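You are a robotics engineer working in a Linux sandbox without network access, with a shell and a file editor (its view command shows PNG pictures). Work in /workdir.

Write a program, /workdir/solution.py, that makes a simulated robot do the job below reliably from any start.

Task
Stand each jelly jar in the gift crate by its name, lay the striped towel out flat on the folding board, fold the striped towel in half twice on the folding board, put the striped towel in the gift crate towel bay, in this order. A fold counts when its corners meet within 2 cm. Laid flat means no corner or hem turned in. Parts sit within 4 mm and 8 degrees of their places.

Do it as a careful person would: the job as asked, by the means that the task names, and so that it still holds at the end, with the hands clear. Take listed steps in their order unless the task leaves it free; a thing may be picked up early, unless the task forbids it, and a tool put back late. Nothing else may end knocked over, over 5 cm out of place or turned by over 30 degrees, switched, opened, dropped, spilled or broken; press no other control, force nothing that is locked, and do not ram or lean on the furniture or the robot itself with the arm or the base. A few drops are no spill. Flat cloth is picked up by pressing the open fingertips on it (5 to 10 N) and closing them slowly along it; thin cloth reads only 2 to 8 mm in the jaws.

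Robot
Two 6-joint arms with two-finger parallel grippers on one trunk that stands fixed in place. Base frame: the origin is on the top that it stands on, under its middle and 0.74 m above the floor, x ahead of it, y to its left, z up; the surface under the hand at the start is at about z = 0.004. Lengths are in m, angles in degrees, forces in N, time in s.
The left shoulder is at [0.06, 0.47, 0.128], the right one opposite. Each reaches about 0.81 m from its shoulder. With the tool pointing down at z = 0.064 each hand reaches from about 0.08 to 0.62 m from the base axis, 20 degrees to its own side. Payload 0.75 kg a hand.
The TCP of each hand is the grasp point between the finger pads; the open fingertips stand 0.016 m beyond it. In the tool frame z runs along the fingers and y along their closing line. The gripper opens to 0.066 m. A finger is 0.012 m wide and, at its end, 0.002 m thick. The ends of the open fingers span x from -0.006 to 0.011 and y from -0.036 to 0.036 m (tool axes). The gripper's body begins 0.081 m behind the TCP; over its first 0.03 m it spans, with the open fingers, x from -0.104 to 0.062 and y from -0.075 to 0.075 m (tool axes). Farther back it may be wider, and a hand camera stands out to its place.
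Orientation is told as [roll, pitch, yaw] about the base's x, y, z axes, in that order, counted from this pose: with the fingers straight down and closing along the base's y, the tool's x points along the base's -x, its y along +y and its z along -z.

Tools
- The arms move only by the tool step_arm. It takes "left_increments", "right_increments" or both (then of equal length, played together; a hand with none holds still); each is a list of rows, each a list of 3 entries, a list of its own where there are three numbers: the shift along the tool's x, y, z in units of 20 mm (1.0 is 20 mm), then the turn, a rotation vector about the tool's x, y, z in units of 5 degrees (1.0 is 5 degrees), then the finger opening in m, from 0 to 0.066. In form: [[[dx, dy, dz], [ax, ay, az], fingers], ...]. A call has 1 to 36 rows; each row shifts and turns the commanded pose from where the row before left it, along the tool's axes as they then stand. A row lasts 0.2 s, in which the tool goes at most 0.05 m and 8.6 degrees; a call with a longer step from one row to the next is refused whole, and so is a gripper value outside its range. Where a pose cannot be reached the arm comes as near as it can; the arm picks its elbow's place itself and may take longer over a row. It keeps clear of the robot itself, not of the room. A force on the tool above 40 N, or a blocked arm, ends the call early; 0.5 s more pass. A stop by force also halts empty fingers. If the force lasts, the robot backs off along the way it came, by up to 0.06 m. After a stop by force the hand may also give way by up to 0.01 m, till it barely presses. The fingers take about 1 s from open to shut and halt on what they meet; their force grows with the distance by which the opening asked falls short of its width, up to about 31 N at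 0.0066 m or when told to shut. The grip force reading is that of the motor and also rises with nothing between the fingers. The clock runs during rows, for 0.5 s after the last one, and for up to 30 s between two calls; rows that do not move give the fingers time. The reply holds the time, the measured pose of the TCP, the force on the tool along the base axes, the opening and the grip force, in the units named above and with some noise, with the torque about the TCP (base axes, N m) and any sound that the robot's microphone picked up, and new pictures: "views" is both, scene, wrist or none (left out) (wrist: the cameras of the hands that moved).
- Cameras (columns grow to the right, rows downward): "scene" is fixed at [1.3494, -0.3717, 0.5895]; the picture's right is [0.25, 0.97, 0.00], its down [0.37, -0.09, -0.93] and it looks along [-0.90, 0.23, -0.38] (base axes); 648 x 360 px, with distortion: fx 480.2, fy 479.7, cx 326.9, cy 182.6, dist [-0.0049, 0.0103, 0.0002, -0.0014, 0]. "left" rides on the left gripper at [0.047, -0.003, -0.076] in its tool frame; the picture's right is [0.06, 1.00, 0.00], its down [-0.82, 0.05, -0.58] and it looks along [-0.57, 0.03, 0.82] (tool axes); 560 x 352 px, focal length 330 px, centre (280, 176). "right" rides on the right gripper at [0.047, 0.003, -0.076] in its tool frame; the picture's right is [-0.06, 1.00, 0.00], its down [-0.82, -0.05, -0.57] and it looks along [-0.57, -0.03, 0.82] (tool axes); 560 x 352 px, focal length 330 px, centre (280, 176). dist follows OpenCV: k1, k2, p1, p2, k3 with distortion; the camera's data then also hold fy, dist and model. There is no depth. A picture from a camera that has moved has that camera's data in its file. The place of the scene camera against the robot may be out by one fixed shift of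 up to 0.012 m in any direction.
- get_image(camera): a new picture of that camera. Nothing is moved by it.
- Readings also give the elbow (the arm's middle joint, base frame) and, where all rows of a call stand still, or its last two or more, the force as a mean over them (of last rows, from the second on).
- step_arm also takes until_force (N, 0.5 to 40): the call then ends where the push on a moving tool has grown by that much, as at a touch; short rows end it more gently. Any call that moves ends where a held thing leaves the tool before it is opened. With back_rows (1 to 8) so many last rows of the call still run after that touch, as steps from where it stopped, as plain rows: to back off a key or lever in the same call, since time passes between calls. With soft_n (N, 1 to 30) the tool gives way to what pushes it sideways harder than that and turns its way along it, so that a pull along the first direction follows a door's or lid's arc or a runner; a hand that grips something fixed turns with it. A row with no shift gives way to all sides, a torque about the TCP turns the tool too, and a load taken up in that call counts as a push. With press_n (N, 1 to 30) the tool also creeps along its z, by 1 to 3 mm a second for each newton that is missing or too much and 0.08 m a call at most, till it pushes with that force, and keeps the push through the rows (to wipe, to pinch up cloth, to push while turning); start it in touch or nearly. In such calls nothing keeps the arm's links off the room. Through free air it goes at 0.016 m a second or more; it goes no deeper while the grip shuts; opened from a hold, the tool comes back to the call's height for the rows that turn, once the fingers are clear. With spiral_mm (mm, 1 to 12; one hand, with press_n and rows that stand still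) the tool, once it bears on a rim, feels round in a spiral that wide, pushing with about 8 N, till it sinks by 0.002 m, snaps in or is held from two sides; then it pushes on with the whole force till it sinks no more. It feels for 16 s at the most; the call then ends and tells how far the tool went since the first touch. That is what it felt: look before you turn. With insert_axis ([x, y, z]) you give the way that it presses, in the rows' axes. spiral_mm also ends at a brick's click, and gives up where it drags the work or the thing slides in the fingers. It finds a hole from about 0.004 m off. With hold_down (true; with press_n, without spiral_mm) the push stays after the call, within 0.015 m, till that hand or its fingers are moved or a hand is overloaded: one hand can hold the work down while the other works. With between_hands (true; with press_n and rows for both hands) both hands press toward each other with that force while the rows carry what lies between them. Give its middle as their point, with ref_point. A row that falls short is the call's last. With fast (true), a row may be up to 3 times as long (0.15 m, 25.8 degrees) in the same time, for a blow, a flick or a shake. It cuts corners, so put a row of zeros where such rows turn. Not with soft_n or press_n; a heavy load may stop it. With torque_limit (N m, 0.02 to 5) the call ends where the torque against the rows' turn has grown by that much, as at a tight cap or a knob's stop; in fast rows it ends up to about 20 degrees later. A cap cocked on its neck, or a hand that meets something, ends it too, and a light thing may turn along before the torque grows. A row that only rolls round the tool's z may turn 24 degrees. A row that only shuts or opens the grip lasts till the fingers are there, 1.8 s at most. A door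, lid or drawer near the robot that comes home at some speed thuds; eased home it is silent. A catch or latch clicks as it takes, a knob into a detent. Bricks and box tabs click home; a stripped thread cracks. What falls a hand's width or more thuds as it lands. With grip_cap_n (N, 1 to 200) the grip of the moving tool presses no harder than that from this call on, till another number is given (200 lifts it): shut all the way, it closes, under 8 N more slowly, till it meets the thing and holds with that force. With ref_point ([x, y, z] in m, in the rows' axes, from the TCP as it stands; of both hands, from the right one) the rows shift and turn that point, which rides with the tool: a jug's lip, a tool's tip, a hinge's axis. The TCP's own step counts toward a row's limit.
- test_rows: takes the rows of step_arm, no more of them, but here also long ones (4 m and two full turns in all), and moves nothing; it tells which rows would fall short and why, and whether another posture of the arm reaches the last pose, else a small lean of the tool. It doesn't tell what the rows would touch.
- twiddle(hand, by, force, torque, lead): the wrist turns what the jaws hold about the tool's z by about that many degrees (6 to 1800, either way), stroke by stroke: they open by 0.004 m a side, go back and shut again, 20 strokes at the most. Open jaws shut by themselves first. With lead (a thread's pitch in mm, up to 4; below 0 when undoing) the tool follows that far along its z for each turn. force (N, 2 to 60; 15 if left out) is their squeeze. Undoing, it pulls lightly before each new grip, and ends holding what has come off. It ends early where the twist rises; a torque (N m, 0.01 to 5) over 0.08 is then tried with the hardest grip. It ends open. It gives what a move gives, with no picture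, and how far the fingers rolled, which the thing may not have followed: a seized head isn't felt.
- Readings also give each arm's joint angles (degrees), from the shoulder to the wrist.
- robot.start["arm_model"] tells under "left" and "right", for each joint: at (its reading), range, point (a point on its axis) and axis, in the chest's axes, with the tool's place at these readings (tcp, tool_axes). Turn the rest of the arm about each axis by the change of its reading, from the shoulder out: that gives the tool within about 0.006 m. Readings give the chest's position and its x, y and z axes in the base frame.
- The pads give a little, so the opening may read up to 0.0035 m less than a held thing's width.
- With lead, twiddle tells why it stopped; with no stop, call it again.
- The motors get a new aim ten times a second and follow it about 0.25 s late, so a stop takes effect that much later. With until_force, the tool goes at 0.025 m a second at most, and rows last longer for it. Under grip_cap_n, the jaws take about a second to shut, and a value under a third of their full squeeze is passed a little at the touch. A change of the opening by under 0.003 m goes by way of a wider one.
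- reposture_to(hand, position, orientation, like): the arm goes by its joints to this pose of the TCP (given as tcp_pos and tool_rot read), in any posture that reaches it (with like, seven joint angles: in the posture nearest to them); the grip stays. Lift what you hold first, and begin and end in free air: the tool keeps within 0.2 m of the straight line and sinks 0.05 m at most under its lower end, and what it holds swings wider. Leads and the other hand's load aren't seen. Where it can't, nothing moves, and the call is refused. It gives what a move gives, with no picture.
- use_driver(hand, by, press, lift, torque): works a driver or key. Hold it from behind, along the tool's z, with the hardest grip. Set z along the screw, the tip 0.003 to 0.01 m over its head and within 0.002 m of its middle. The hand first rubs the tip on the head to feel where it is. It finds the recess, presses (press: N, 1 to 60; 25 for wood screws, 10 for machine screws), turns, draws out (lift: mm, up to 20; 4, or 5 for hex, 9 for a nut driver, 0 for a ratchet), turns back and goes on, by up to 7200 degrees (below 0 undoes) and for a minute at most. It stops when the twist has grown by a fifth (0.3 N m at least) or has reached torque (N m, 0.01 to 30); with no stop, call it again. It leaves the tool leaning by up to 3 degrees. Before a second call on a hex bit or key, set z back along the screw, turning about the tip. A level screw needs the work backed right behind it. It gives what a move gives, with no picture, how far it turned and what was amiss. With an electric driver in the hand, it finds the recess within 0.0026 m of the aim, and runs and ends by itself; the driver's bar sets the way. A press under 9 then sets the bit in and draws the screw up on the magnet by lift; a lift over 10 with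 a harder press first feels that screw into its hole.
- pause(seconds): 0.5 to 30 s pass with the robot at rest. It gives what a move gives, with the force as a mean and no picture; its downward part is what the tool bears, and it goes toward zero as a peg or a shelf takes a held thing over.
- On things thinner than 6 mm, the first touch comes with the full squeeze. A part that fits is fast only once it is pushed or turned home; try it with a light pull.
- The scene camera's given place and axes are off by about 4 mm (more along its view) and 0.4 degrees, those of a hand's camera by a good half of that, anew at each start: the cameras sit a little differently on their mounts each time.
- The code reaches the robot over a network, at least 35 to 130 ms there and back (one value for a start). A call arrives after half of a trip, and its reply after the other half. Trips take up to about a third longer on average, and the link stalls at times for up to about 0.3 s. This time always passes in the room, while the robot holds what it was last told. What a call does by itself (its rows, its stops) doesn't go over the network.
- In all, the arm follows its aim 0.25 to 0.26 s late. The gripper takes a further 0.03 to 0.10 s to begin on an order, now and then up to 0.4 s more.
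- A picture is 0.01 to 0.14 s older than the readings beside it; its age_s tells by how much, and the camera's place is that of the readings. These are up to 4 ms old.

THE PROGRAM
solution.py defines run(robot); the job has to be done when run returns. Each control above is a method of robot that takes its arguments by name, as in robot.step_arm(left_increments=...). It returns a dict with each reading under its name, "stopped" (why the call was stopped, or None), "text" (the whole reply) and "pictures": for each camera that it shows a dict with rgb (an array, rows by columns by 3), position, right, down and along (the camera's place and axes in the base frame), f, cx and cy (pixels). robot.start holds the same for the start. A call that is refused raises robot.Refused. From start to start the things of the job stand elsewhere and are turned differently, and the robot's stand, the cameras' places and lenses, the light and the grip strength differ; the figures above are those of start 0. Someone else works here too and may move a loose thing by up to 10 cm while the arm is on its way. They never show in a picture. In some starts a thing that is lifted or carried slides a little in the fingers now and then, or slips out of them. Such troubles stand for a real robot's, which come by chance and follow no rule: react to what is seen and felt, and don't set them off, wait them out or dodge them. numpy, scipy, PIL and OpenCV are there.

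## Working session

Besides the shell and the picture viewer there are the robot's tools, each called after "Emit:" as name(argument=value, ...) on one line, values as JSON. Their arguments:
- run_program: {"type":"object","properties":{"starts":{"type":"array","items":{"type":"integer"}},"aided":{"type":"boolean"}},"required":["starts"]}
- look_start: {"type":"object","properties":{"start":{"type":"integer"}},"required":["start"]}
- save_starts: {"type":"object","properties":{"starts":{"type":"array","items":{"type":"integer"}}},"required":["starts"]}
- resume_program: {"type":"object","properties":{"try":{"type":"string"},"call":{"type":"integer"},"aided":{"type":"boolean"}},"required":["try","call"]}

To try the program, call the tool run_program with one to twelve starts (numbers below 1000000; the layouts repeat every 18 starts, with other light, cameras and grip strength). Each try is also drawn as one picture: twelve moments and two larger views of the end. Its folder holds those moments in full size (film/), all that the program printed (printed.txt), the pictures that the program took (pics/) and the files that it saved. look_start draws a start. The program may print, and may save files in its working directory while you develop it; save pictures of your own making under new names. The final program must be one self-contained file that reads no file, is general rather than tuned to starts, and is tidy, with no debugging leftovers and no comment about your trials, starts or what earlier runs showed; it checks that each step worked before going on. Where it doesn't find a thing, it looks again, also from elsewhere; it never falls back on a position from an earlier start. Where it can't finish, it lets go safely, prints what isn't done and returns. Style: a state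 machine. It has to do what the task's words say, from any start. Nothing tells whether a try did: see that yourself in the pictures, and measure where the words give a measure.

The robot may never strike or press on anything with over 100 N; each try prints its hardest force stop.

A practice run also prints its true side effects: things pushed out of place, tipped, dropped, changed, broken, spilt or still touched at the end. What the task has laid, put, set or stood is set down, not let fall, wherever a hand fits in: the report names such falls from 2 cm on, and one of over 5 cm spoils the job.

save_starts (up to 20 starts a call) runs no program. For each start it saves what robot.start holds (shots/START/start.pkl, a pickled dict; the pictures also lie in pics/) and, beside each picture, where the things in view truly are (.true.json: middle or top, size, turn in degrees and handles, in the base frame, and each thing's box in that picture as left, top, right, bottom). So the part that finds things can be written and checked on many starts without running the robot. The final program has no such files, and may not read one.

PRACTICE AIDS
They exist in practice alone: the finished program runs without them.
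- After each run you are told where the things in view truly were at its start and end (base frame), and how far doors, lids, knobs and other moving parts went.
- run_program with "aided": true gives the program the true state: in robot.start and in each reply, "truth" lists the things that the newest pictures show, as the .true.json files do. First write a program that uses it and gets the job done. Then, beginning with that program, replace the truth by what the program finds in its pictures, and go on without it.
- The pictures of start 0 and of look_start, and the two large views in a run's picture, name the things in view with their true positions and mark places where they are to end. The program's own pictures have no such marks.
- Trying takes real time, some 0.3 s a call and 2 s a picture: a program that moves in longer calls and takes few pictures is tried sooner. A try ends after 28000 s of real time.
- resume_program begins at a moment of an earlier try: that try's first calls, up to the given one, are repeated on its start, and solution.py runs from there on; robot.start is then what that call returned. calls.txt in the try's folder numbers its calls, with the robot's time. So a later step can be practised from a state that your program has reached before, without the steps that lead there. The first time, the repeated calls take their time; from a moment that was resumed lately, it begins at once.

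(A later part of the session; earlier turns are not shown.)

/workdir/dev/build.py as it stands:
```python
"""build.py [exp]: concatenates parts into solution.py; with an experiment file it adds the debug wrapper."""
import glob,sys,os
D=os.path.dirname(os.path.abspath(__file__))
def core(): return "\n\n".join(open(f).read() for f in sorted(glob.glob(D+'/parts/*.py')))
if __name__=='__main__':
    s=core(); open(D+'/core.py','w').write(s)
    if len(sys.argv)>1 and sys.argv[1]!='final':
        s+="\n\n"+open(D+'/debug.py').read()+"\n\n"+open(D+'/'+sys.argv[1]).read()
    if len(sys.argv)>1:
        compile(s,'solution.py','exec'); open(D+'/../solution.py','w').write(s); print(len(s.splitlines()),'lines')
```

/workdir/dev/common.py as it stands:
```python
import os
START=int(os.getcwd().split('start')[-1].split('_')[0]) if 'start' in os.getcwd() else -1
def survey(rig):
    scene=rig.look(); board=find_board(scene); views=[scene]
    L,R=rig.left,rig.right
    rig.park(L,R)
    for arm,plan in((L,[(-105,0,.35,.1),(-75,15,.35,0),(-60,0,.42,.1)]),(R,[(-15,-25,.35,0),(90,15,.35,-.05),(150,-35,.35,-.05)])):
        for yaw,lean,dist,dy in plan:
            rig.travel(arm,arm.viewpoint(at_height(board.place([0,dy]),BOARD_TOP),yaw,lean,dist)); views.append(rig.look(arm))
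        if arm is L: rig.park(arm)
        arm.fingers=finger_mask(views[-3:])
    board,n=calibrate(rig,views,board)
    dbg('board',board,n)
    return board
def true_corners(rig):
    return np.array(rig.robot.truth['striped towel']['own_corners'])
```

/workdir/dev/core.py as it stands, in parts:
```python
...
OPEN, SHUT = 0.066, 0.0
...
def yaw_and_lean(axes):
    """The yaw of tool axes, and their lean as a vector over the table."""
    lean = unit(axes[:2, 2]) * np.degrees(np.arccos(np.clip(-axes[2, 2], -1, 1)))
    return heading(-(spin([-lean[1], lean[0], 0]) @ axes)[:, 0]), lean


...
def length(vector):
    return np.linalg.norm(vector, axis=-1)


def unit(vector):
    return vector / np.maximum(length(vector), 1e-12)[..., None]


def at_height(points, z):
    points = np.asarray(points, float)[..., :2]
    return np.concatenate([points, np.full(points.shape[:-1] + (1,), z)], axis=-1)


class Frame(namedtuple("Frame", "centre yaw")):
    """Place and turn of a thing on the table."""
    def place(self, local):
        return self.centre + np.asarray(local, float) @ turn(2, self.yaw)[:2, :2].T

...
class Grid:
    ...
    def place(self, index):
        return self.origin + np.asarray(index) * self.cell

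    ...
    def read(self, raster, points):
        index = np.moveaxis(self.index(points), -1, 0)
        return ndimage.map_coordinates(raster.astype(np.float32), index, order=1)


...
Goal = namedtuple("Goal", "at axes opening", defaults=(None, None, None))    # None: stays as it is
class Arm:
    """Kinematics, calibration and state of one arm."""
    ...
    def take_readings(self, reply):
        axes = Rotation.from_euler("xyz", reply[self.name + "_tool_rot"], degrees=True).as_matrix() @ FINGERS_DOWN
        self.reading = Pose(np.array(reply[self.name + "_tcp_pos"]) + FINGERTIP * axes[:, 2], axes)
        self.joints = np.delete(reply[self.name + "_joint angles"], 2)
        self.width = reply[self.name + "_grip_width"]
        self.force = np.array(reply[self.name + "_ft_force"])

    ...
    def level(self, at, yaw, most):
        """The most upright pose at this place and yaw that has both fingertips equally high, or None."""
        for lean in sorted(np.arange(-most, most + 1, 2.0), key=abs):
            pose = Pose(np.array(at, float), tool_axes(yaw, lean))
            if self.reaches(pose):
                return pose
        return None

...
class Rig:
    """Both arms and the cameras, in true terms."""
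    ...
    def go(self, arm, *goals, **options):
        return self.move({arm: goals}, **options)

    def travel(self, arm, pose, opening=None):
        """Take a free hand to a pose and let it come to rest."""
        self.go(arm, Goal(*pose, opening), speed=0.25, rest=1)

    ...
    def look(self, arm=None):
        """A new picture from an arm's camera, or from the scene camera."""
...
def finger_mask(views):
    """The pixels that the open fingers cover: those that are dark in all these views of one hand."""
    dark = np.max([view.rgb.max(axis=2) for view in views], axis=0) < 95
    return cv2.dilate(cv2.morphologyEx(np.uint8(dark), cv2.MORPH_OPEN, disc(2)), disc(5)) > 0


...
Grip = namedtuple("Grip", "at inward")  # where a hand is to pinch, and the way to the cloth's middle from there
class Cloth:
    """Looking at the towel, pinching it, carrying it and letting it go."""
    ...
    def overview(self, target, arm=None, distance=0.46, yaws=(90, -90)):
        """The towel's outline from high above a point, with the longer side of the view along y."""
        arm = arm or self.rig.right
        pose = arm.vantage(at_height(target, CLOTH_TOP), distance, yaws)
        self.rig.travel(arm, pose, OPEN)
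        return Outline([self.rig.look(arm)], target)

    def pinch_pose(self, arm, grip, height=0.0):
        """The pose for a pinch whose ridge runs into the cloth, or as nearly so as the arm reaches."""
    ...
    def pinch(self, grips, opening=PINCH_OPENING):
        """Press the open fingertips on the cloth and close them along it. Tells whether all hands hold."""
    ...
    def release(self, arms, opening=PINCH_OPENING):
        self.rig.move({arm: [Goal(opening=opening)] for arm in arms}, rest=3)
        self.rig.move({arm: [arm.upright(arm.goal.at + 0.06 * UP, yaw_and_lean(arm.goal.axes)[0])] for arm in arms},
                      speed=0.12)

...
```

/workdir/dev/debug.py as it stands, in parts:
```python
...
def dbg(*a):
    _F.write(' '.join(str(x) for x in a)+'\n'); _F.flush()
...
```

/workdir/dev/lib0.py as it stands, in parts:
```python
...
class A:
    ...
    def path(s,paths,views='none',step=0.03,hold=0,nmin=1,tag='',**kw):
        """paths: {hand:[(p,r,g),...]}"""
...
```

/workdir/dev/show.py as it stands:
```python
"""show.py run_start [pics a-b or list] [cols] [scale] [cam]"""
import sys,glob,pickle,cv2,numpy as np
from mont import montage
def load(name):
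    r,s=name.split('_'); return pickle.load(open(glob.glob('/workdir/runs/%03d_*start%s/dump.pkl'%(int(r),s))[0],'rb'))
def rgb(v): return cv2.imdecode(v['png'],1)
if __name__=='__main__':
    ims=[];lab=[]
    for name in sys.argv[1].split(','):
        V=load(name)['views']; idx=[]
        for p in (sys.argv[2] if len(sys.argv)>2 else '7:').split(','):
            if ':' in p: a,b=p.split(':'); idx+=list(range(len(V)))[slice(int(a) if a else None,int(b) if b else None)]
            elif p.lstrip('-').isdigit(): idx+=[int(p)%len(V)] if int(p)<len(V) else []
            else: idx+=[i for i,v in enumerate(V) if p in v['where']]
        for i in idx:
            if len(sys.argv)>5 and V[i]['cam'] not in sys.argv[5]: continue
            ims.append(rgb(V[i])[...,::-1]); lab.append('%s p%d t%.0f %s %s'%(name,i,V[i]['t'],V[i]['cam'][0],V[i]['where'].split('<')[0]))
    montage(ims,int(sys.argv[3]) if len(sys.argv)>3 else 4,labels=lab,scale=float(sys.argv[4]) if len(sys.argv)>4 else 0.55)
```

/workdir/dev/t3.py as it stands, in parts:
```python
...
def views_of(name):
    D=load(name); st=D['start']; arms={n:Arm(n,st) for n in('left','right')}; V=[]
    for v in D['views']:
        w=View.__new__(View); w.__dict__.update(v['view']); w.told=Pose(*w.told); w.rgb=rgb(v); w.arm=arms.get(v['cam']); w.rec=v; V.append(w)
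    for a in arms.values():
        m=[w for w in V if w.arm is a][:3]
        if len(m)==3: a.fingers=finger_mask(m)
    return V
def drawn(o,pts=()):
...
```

```bash
cd /workdir/dev; cat > ps.py <<'E'
"""pinch statistics from dbg + dump"""
import sys,glob,re,pickle
from core import *
from show import load
np.set_printoptions(precision=1,suppress=True,linewidth=200)
run=sys.argv[1]
for d in sorted(glob.glob('/workdir/runs/%03d_*'%int(run))):
    s=d.split('start')[-1]; D=load('%s_%s'%(run,s)); lines=[l for l in open(d+'/dbg.txt') if l.startswith('#')]
    err=D['views'][-1]['errors']; arms={n:Arm(n,D['start']) for n in('left','right')}
    for n in arms: arms[n].errors=err[n]
    out=[]
    for i,l in enumerate(lines):
        if 'press_n' in l and re.search(r' [LR]5 ',l):
            for n,a in arms.items():
                if ' %s5 '%n[0].upper() not in l: continue
                a.take_readings(D['log'][i]); p=a.pose; F=a.force[2]; tilt=np.degrees(np.arcsin(p.axes[2,1]))
                a.take_readings(D['log'][i+1]); p2=a.pose; w=a.width
                j=i+2+('press_n' not in lines[i+1] or 'stopped' in lines[i+1]); w2=D['log'][j][n+'_grip_width']
                v=[v for v in D['views'] if v['n']<=i and v['truth'].get('striped towel')][-1]; C=np.array(v['truth']['striped towel']['own_corners']); k=length(C[:,:2]-p.at[:2]).argmin()
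                out.append('%s #%d %s %s z%.1f F%.0f tilt%.1f,%.1f c%d%s w%.1f,%.1f%s'%(s,i+1,n[0],l.split()[2].split('<')[1][:4],p.at[2]*1e3,F,tilt,np.degrees(np.arcsin(p2.axes[2,1])),k,np.round((C[k]-p.at)@p.axes*1e3).astype(int),w*1e3,w2*1e3,' MISS' if w2<0.0006 else ''))
    print('\n'.join(out))
E
python3 ps.py 9
```

```text
0 #23 r drag z2.3 F17 tilt0.1,0.0 c2[ 4 60 -7] w1.7,1.7
0 #38 r drag z2.9 F11 tilt1.1,1.1 c0[-26   1  -2] w2.0,2.0
0 #55 l take z2.7 F14 tilt0.2,-0.6 c0[ 32  -3 -10] w5.1,2.0
0 #55 r take z3.3 F18 tilt-0.7,-0.8 c2[27 -1 -4] w2.0,2.0
0 #70 r take z2.6 F8 tilt1.1,1.0 c3[-22  -1  -8] w0.0,0.0 MISS
0 #89 l take z4.9 F6 tilt-1.1,-1.9 c1[ -8  21 -20] w0.0,0.0 MISS
0 #89 r take z3.8 F21 tilt-0.4,-0.5 c2[ 29  -3 -10] w2.0,2.0
0 #106 l take z4.4 F4 tilt-1.0,-2.8 c1[ -4  18 -17] w0.0,0.0 MISS
0 #106 r take z3.7 F19 tilt-0.2,-0.1 c2[ 26  -6 -12] w2.4,2.0
0 #123 l take z4.1 F12 tilt-0.3,-0.5 c0[ 35  -1 -11] w2.4,2.4
0 #123 r take z4.3 F18 tilt-0.4,-0.2 c2[ 43   0 -25] w2.7,2.7
0 #138 r take z2.7 F14 tilt0.8,1.1 c3[-22   1 -11] w0.0,0.0 MISS
0 #155 r drag z4.5 F14 tilt-0.4,-0.2 c2[ 33  -3 -11] w3.7,3.1
1 #24 r drag z1.9 F11 tilt-0.7,-1.1 c3[-27 -15 -43] w1.4,0.0 MISS
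1 #37 r drag z2.0 F12 tilt-1.0,-1.5 c2[-26   0   1] w6.4,2.3
1 #53 l take z3.8 F14 tilt0.1,-0.2 c2[-17 -13  -1] w3.2,2.0
1 #53 r take z8.0 F12 tilt-0.4,-0.4 c0[32 -8 -3] w4.6,2.3
1 #68 r take z5.7 F12 tilt0.9,0.9 c1[-25  -2   1] w0.0,0.0 MISS
1 #85 r drag z5.5 F15 tilt0.8,1.4 c1[-23  -3   1] w0.0,0.0 MISS
1 #98 r drag z5.3 F14 tilt1.0,1.1 c1[-25  -5   1] w0.0,0.0 MISS
1 #111 r drag z5.7 F14 tilt1.0,1.0 c1[-27   0   1] w0.0,0.0 MISS
1 #124 r drag z5.6 F12 tilt1.0,1.1 c1[-25  -3   1] w0.0,0.0 MISS
10 #23 r drag z2.8 F17 tilt-0.2,-0.0 c0[ 26  -6 -14] w4.5,4.3
10 #38 r drag z5.7 F17 tilt1.2,1.4 c2[ 47 -34 -18] w3.0,3.0
10 #55 l take z4.9 F12 tilt0.3,0.3 c3[-26  57   0] w4.0,3.2
10 #55 r take z6.3 F16 tilt0.8,0.5 c0[-9  4 -7] w4.3,2.0
10 #70 r take z5.6 F13 tilt0.7,0.7 c1[-25   6   1] w0.0,0.0 MISS
10 #87 r drag z5.9 F21 tilt-0.2,-0.1 c0[ 27   1 -27] w2.2,2.0
10 #104 l take z6.0 F8 tilt-0.6,-0.9 c0[ 1 42 -9] w6.0,2.5
10 #104 r take z5.3 F21 tilt-0.9,-0.4 c2[30  0 -9] w2.0,1.8
10 #119 r take z5.6 F15 tilt0.7,0.5 c3[ -7 -12   1] w0.0,0.0 MISS
10 #136 r drag z5.7 F12 tilt0.6,0.8 c1[-21   1  -6] w0.0,0.0 MISS
10 #149 r drag z5.3 F19 tilt-0.1,-0.1 c2[ 34  -3 -12] w3.7,2.7
12 #24 r drag z1.1 F10 tilt0.5,1.2 c3[ 24 -65 -12] w2.2,2.2
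12 #39 r drag z4.3 F12 tilt-1.0,-1.3 c1[25 15 -1] w0.0,0.0 MISS
12 #52 r drag z4.6 F8 tilt-1.2,-1.8 c1[22 10 -1] w0.0,0.0 MISS
12 #65 r drag z4.2 F12 tilt-1.1,-1.2 c1[25 10 -1] w0.0,0.0 MISS
12 #78 r drag z4.1 F7 tilt-1.1,-1.9 c1[23 11 -1] w0.0,0.0 MISS
12 #91 r drag z4.1 F12 tilt-1.3,-1.6 c1[22 14 -1] w1.8,1.8
12 #108 l take z5.9 F13 tilt0.9,1.4 c1[27 -6  1] w2.5,2.2
12 #108 r take z5.0 F18 tilt-0.8,-0.7 c3[31 15 -7] w0.0,0.0 MISS
2 #23 r drag z-0.9 F14 tilt0.8,1.0 c2[24  6 -2] w2.3,2.0
2 #39 l take z4.5 F13 tilt0.1,-0.2 c2[ 46  -6 -16] w10.5,9.7
2 #39 r take z2.9 F17 tilt1.0,0.9 c0[-27   6   2] w2.3,2.3
2 #54 r take z3.7 F16 tilt0.4,0.8 c1[-29   5  -1] w0.0,0.0 MISS
2 #73 l take z5.9 F11 tilt-0.3,-0.4 c2[33  3  0] w12.1,2.3
2 #73 r take z3.5 F22 tilt-0.3,-0.5 c0[ 30  -6 -11] w2.7,2.7
2 #88 r take z3.6 F17 tilt0.8,0.7 c1[-30   6  -1] w0.0,0.0 MISS
2 #105 r drag z3.7 F16 tilt0.6,0.6 c1[-27   4  -1] w0.0,0.0 MISS
2 #118 r drag z3.7 F14 tilt0.8,0.9 c1[-28   2  -1] w0.0,0.0 MISS
2 #131 r drag z3.8 F15 tilt0.7,0.8 c1[-28   2  -1] w0.0,0.0 MISS
2 #144 r drag z3.9 F16 tilt0.1,0.4 c1[-28   7  -1] w0.0,0.0 MISS
3 #23 r drag z0.4 F12 tilt-0.5,-1.0 c3[-22 -14 -41] w0.0,0.0 MISS
3 #35 r drag z2.4 F11 tilt0.2,-0.2 c1[0 1 1] w6.4,4.0
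3 #50 r drag z3.0 F17 tilt0.7,1.4 c2[-27  -1  -3] w2.6,2.4
3 #67 l take z4.1 F12 tilt0.1,-0.1 c2[ 41 -17 -23] w2.6,2.6
3 #67 r take z3.7 F18 tilt0.9,1.0 c0[-23  -4  -1] w2.0,2.0
3 #82 r take z3.2 F7 tilt0.6,0.7 c1[-24   1  -2] w0.0,0.0 MISS
3 #99 r drag z2.8 F13 tilt0.3,0.5 c1[-20   0  -2] w0.0,0.0 MISS
3 #112 r drag z2.8 F14 tilt0.4,0.6 c1[-22   0  -2] w0.0,0.0 MISS
3 #125 r drag z3.1 F9 tilt0.6,1.0 c1[-19  -4  -2] w0.0,0.0 MISS
4 #24 r drag z3.0 F16 tilt0.6,0.7 c3[ 32 -50  -5] w2.4,2.4
5 #23 r drag z1.1 F12 tilt-0.0,-0.0 c2[ 7 33 -6] w2.7,2.7
5 #39 l take z5.9 F12 tilt0.4,0.9 c2[  8 -19   1] w3.8,3.8
5 #39 r take z4.9 F15 tilt-0.4,-0.8 c0[28  4 -8] w4.6,4.2
5 #54 r take z4.6 F16 tilt1.0,1.4 c1[-15  -1   0] w0.0,0.0 MISS
5 #71 r drag z4.4 F17 tilt0.9,1.0 c1[-17  -2   0] w0.0,0.0 MISS
5 #84 r drag z4.5 F16 tilt1.2,0.9 c1[-17  -2   0] w0.0,0.0 MISS
5 #97 r drag z4.1 F15 tilt0.7,0.9 c1[-17  -1  -1] w0.0,0.0 MISS
5 #110 r drag z4.4 F14 tilt1.0,1.0 c1[-16  -2   0] w0.0,0.0 MISS
5 #121 r drag z4.1 F16 tilt0.4,0.5 c1[-18   2  -1] w1.5,1.1
6 #23 r drag z1.8 F14 tilt0.7,0.8 c3[ 59 -29 -34] w2.9,2.9
6 #38 r drag z5.2 F14 tilt-1.0,-1.7 c1[27  6  0] w0.0,0.0 MISS
6 #51 r drag z5.2 F16 tilt-1.1,-1.6 c1[29  3  0] w0.0,0.0 MISS
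6 #64 r drag z5.2 F15 tilt-1.5,-1.3 c1[28  2  0] w0.0,0.0 MISS
6 #76 r drag z5.1 F13 tilt-0.6,-0.7 c1[29  1  0] w0.0,0.0 MISS
6 #89 r drag z5.2 F16 tilt-0.9,-1.5 c1[29  4  0] w0.0,0.0 MISS
6 #102 r drag z5.3 F18 tilt-1.2,-1.3 c1[26  9  0] w1.8,1.8
7 #23 r drag z0.5 F14 tilt-0.8,-0.4 c3[-53  65 -12] w2.3,2.1
7 #38 r drag z5.5 F14 tilt-0.8,-1.0 c1[26  0 -2] w0.0,0.0 MISS
7 #51 r drag z5.7 F14 tilt-1.5,-1.4 c1[26  1 -1] w0.0,0.0 MISS
7 #64 r drag z5.6 F15 tilt-1.0,-1.5 c1[26 -2 -1] w0.0,0.0 MISS
7 #77 r drag z5.2 F16 tilt-0.9,-1.3 c1[25 -3 -1] w2.6,2.3
7 #94 l take z3.9 F13 tilt0.2,0.1 c1[30  4 -4] w2.9,2.6
7 #94 r take z5.0 F20 tilt0.1,-0.5 c3[23 -1  0] w0.0,0.0 MISS
7 #111 l take z3.8 F12 tilt0.1,0.3 c1[33 -1 -4] w14.8,8.8
7 #111 r take z5.3 F19 tilt-0.2,-0.2 c3[25 -1  0] w11.4,1.0
8 #23 r drag z2.9 F5 tilt-0.0,-0.3 c3[-12  44 -44] w2.0,2.0
8 #38 r drag z5.0 F10 tilt-1.5,-2.0 c1[27 -4  0] w0.0,0.0 MISS
8 #51 r drag z5.0 F11 tilt-1.4,-1.5 c1[31 -5 -2] w0.0,0.0 MISS
8 #64 r drag z4.8 F12 tilt-0.9,-1.6 c1[32 -4 -2] w0.0,0.0 MISS
8 #77 r drag z5.2 F9 tilt-1.0,-1.7 c1[32 -5 -7] w0.0,0.0 MISS
8 #90 r drag z5.1 F13 tilt1.2,1.7 c1[-31   1   0] w0.0,0.0 MISS
9 #24 r drag z1.5 F9 tilt-0.4,-1.0 c3[-14  51 -26] w1.4,1.4
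9 #39 r drag z5.1 F14 tilt-0.5,-0.8 c1[23  5  0] w0.0,0.0 MISS
9 #52 r drag z4.9 F15 tilt-0.6,-1.0 c1[22  2  0] w0.0,0.0 MISS
9 #65 r drag z5.1 F16 tilt-1.4,-1.4 c1[27  3  0] w0.0,0.0 MISS
9 #78 r drag z4.8 F16 tilt-0.8,-1.0 c1[25  2  0] w0.0,0.0 MISS
9 #91 r drag z4.9 F14 tilt-0.9,-1.0 c1[26  3  0] w0.0,0.0 MISS
9 #104 r drag z5.0 F16 tilt-1.1,-1.5 c1[25  3  0] w0.0,0.0 MISS
```

```bash
cd /workdir/dev; cat >> common.py <<'E'
def restore(rig,name):
    import glob,re
    r,s=name.split('_'); d=glob.glob('/workdir/runs/%03d_*start%s'%(int(r),s))[0]
    if os.path.exists(d+'/state.pkl'): st=_pickle.load(open(d+'/state.pkl','rb'))
    else:
        D=_pickle.load(open(d+'/dump.pkl','rb')); V=D['views']
        class W: pass
        def w(v): x=W(); x.rgb=cv2.imdecode(v['png'],1); return x
        m=re.search(r'board Frame\(centre=array\(\[(.*),(.*)\]\), yaw=np.float64\((.*?)\)',open(d+'/dbg.txt').read())
        st=dict(errors=V[-1]['errors'],fingers={n:finger_mask([w(v) for v in V if v['cam']==n][:3]) for n in('left','right')},board=([float(m[1]),float(m[2])],float(m[3])))
    for a in rig.arms:
        a.errors=st['errors'][a.name]; a.fingers=st['fingers'][a.name]; a.goal=a.pose; a.opening=SHUT if a.width<0.02 else a.width
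    _pickle.dump(st,open('state.pkl','wb'))
    return Frame(np.array(st['board'][0]),st['board'][1])
E
python3 - <<'E'
p='/workdir/dev/t3.py'; s=open(p).read()
s=s.replace("        if len(m)==3: a.fingers=finger_mask(m)\n","""        f=glob.glob('/workdir/runs/%03d_*start%s/state.pkl'%(int(name.split('_')[0]),name.split('_')[1]))
        if f: a.fingers=pickle.load(open(f[0],'rb'))['fingers'][a.name]
        elif len(m)==3: a.fingers=finger_mask(m)
""")
open(p,'w').write(s)
E
cat > e4.py <<'E'
exec(open('/workdir/dev/common.py').read())
@harness
def run(robot):
    rig=Rig(robot); L,R=rig.left,rig.right
    board=restore(rig,'9_2'); cloth=Cloth(rig,board)
    for kind,op,across,gap in[('long',.035,.012,.008),('short',.035,.012,.008),('long',.05,.012,.008),('short',.05,.012,.008),('long',.025,.012,.008),('diag',.055,.04,0)]:
        o=cloth.overview(board.place([0,-0.02]),yaws=(90,-90),distance=0.35); C=true_corners(rig)
        tips=o.tips()
        for k in(1,3):
            t=min(tips,key=lambda t:length(t.at-C[k,:2]))
            a=t.long_edge; b=unit(2*(t.inward@a)*t.inward*0+t.inward-(t.inward@a)*a)
            if kind=='short': a,b=b,a
            g=Grip(t.at+across*t.inward,t.inward) if kind=='diag' else Grip(t.at+(gap+op/2)*a+across*b,b)
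            rig.travel(R,R.level(at_height(g.at,0.1),yaw_and_lean(cloth.pinch_pose(R,g).axes)[0],30),op)
            ok=cloth.pinch({R:g},op); rig.look(R)
            print(kind,op,k,ok,R.width); dbg('TRIAL',kind,op,k,ok,R.width)
            rig.go(R,Goal(at_height(R.goal.at,0.008)),speed=0.05); cloth.release([R],op)
    o=cloth.overview(board.place([0,-0.02]),yaws=(90,-90),distance=0.35)
E
python3 build.py e4.py; head -70 ../runs/009_start2/calls.txt | tail -8 | cut -c1-150
```

```text
915 lines
63 104.5 s step_arm
64 104.6 s get_image
65 107.5 s step_arm
66 107.7 s get_image
67 112.9 s step_arm
68 113.0 s get_image
69 114.7 s step_arm
70 115.5 s step_arm
```

Emit:
resume_program(try="009_start2", call=64, aided=true)

```text
start 2: the program ran to its end; ended at 350 s after 157 calls; force stops 0; side effects: none; picture: runs/010_start2/film.png
truly, at the start (base frame, m): cherry jelly jar middle [0.16, 0.224, 0.032], turned 153.0 degrees; peach jelly jar middle [0.153, 0.114, 0.032], turned -76.0 degrees; grape jelly jar middle [0.217, 0.399, 0.032], turned -114.0 degrees; mint jelly jar middle [0.085, 0.084, 0.032], turned 101.0 degrees; striped towel middle [0.349, -0.545, 0.017], its own corners [[0.235, -0.59, 0.01], [0.293, -0.526, 0.001], [0.381, -0.439, 0.001], [0.393, -0.586, 0.041]], 30% lying open; folding board top [0.31, -0.195, 0.004], turned 90.0 degrees; gift crate towel bay top [0.345, 0.142, 0.006], turned 90.0 degrees; gift crate middle [0.345, 0.19, 0.021], turned 90.0 degrees
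truly, at the end (base frame, m): cherry jelly jar middle [0.16, 0.224, 0.032], turned 153.0 degrees; peach jelly jar middle [0.153, 0.114, 0.032], turned -76.0 degrees; grape jelly jar middle [0.217, 0.399, 0.032], turned -114.0 degrees; mint jelly jar middle [0.085, 0.084, 0.032], turned 101.0 degrees; striped towel middle [0.318, -0.185, 0.009], its own corners [[0.367, -0.387, 0.009], [0.435, -0.269, 0.005], [0.224, 0.014, 0.005], [0.422, -0.066, 0.005]], 58% lying open; folding board top [0.31, -0.195, 0.004], turned 90.0 degrees; gift crate towel bay top [0.345, 0.142, 0.006], turned 90.0 degrees; gift crate middle [0.345, 0.19, 0.021], turned 90.0 degrees
long 0.035 1 True 0.0023
long 0.035 3 False 0.0
short 0.035 1 True 0.0023
short 0.035 3 True 0.002
long 0.05 1 True 0.0023
long 0.05 3 True 0.0023
short 0.05 1 True 0.0016
short 0.05 3 True 0.0023
long 0.025 1 False 0.0
long 0.025 3 False 0.0
diag 0.055 1 True 0.0023
diag 0.055 3 True 0.0023
```

```bash
cd /workdir/dev; python3 show.py 10_2 0: 5 0.55; grep -E "press_n|TRIAL" ../runs/010_start2/dbg.txt | cut -c1-200 | head -12
```

```text
#7 t118 pinch<run<run {'press_n': 7} R5 [0.3715, -0.2494, 0.0222] [2.2, -2.8, 36.4] F[-0.4, 1.1, 14.3] w0.0351 
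#8 t121 pinch<run<run {'press_n': 7} R8 [0.3721, -0.2491, 0.0223] [2.2, -3.0, 36.5] F[3.9, 3.3, 10.3] w0.0023 
TRIAL long 0.035 1 True 0.0023
#19 t139 pinch<run<run {'press_n': 7} R5 [0.3573, -0.1196, 0.0224] [4.0, 1.2, -24.6] F[3.4, 2.0, 12.8] w0.0347 
#20 t143 pinch<run<run {'press_n': 7} R8 [0.3573, -0.1197, 0.0221] [4.0, 1.1, -24.8] F[-0.1, -2.3, 9.7] w0.0 
TRIAL long 0.035 3 False 0.0
#33 t160 pinch<run<run {'press_n': 7} R5 [0.3718, -0.2714, 0.022] [1.7, -3.7, 38.2] F[-0.7, 0.3, 13.6] w0.0355 
#34 t163 pinch<run<run {'press_n': 7} R8 [0.3717, -0.2704, 0.0221] [1.7, -3.8, 37.9] F[-2.9, -1.8, 10.1] w0.0023 
TRIAL short 0.035 1 True 0.0023
#45 t176 pinch<run<run {'press_n': 7} R5 [0.3811, -0.0826, 0.0226] [1.7, -3.6, 65.0] F[3.9, 3.9, 9.0] w0.0355 
#46 t180 pinch<run<run {'press_n': 7} R8 [0.3788, -0.0787, 0.0226] [1.6, -4.3, 65.2] F[2.5, 4.3, 10.1] w0.0023 
TRIAL short 0.035 3 True 0.002
```

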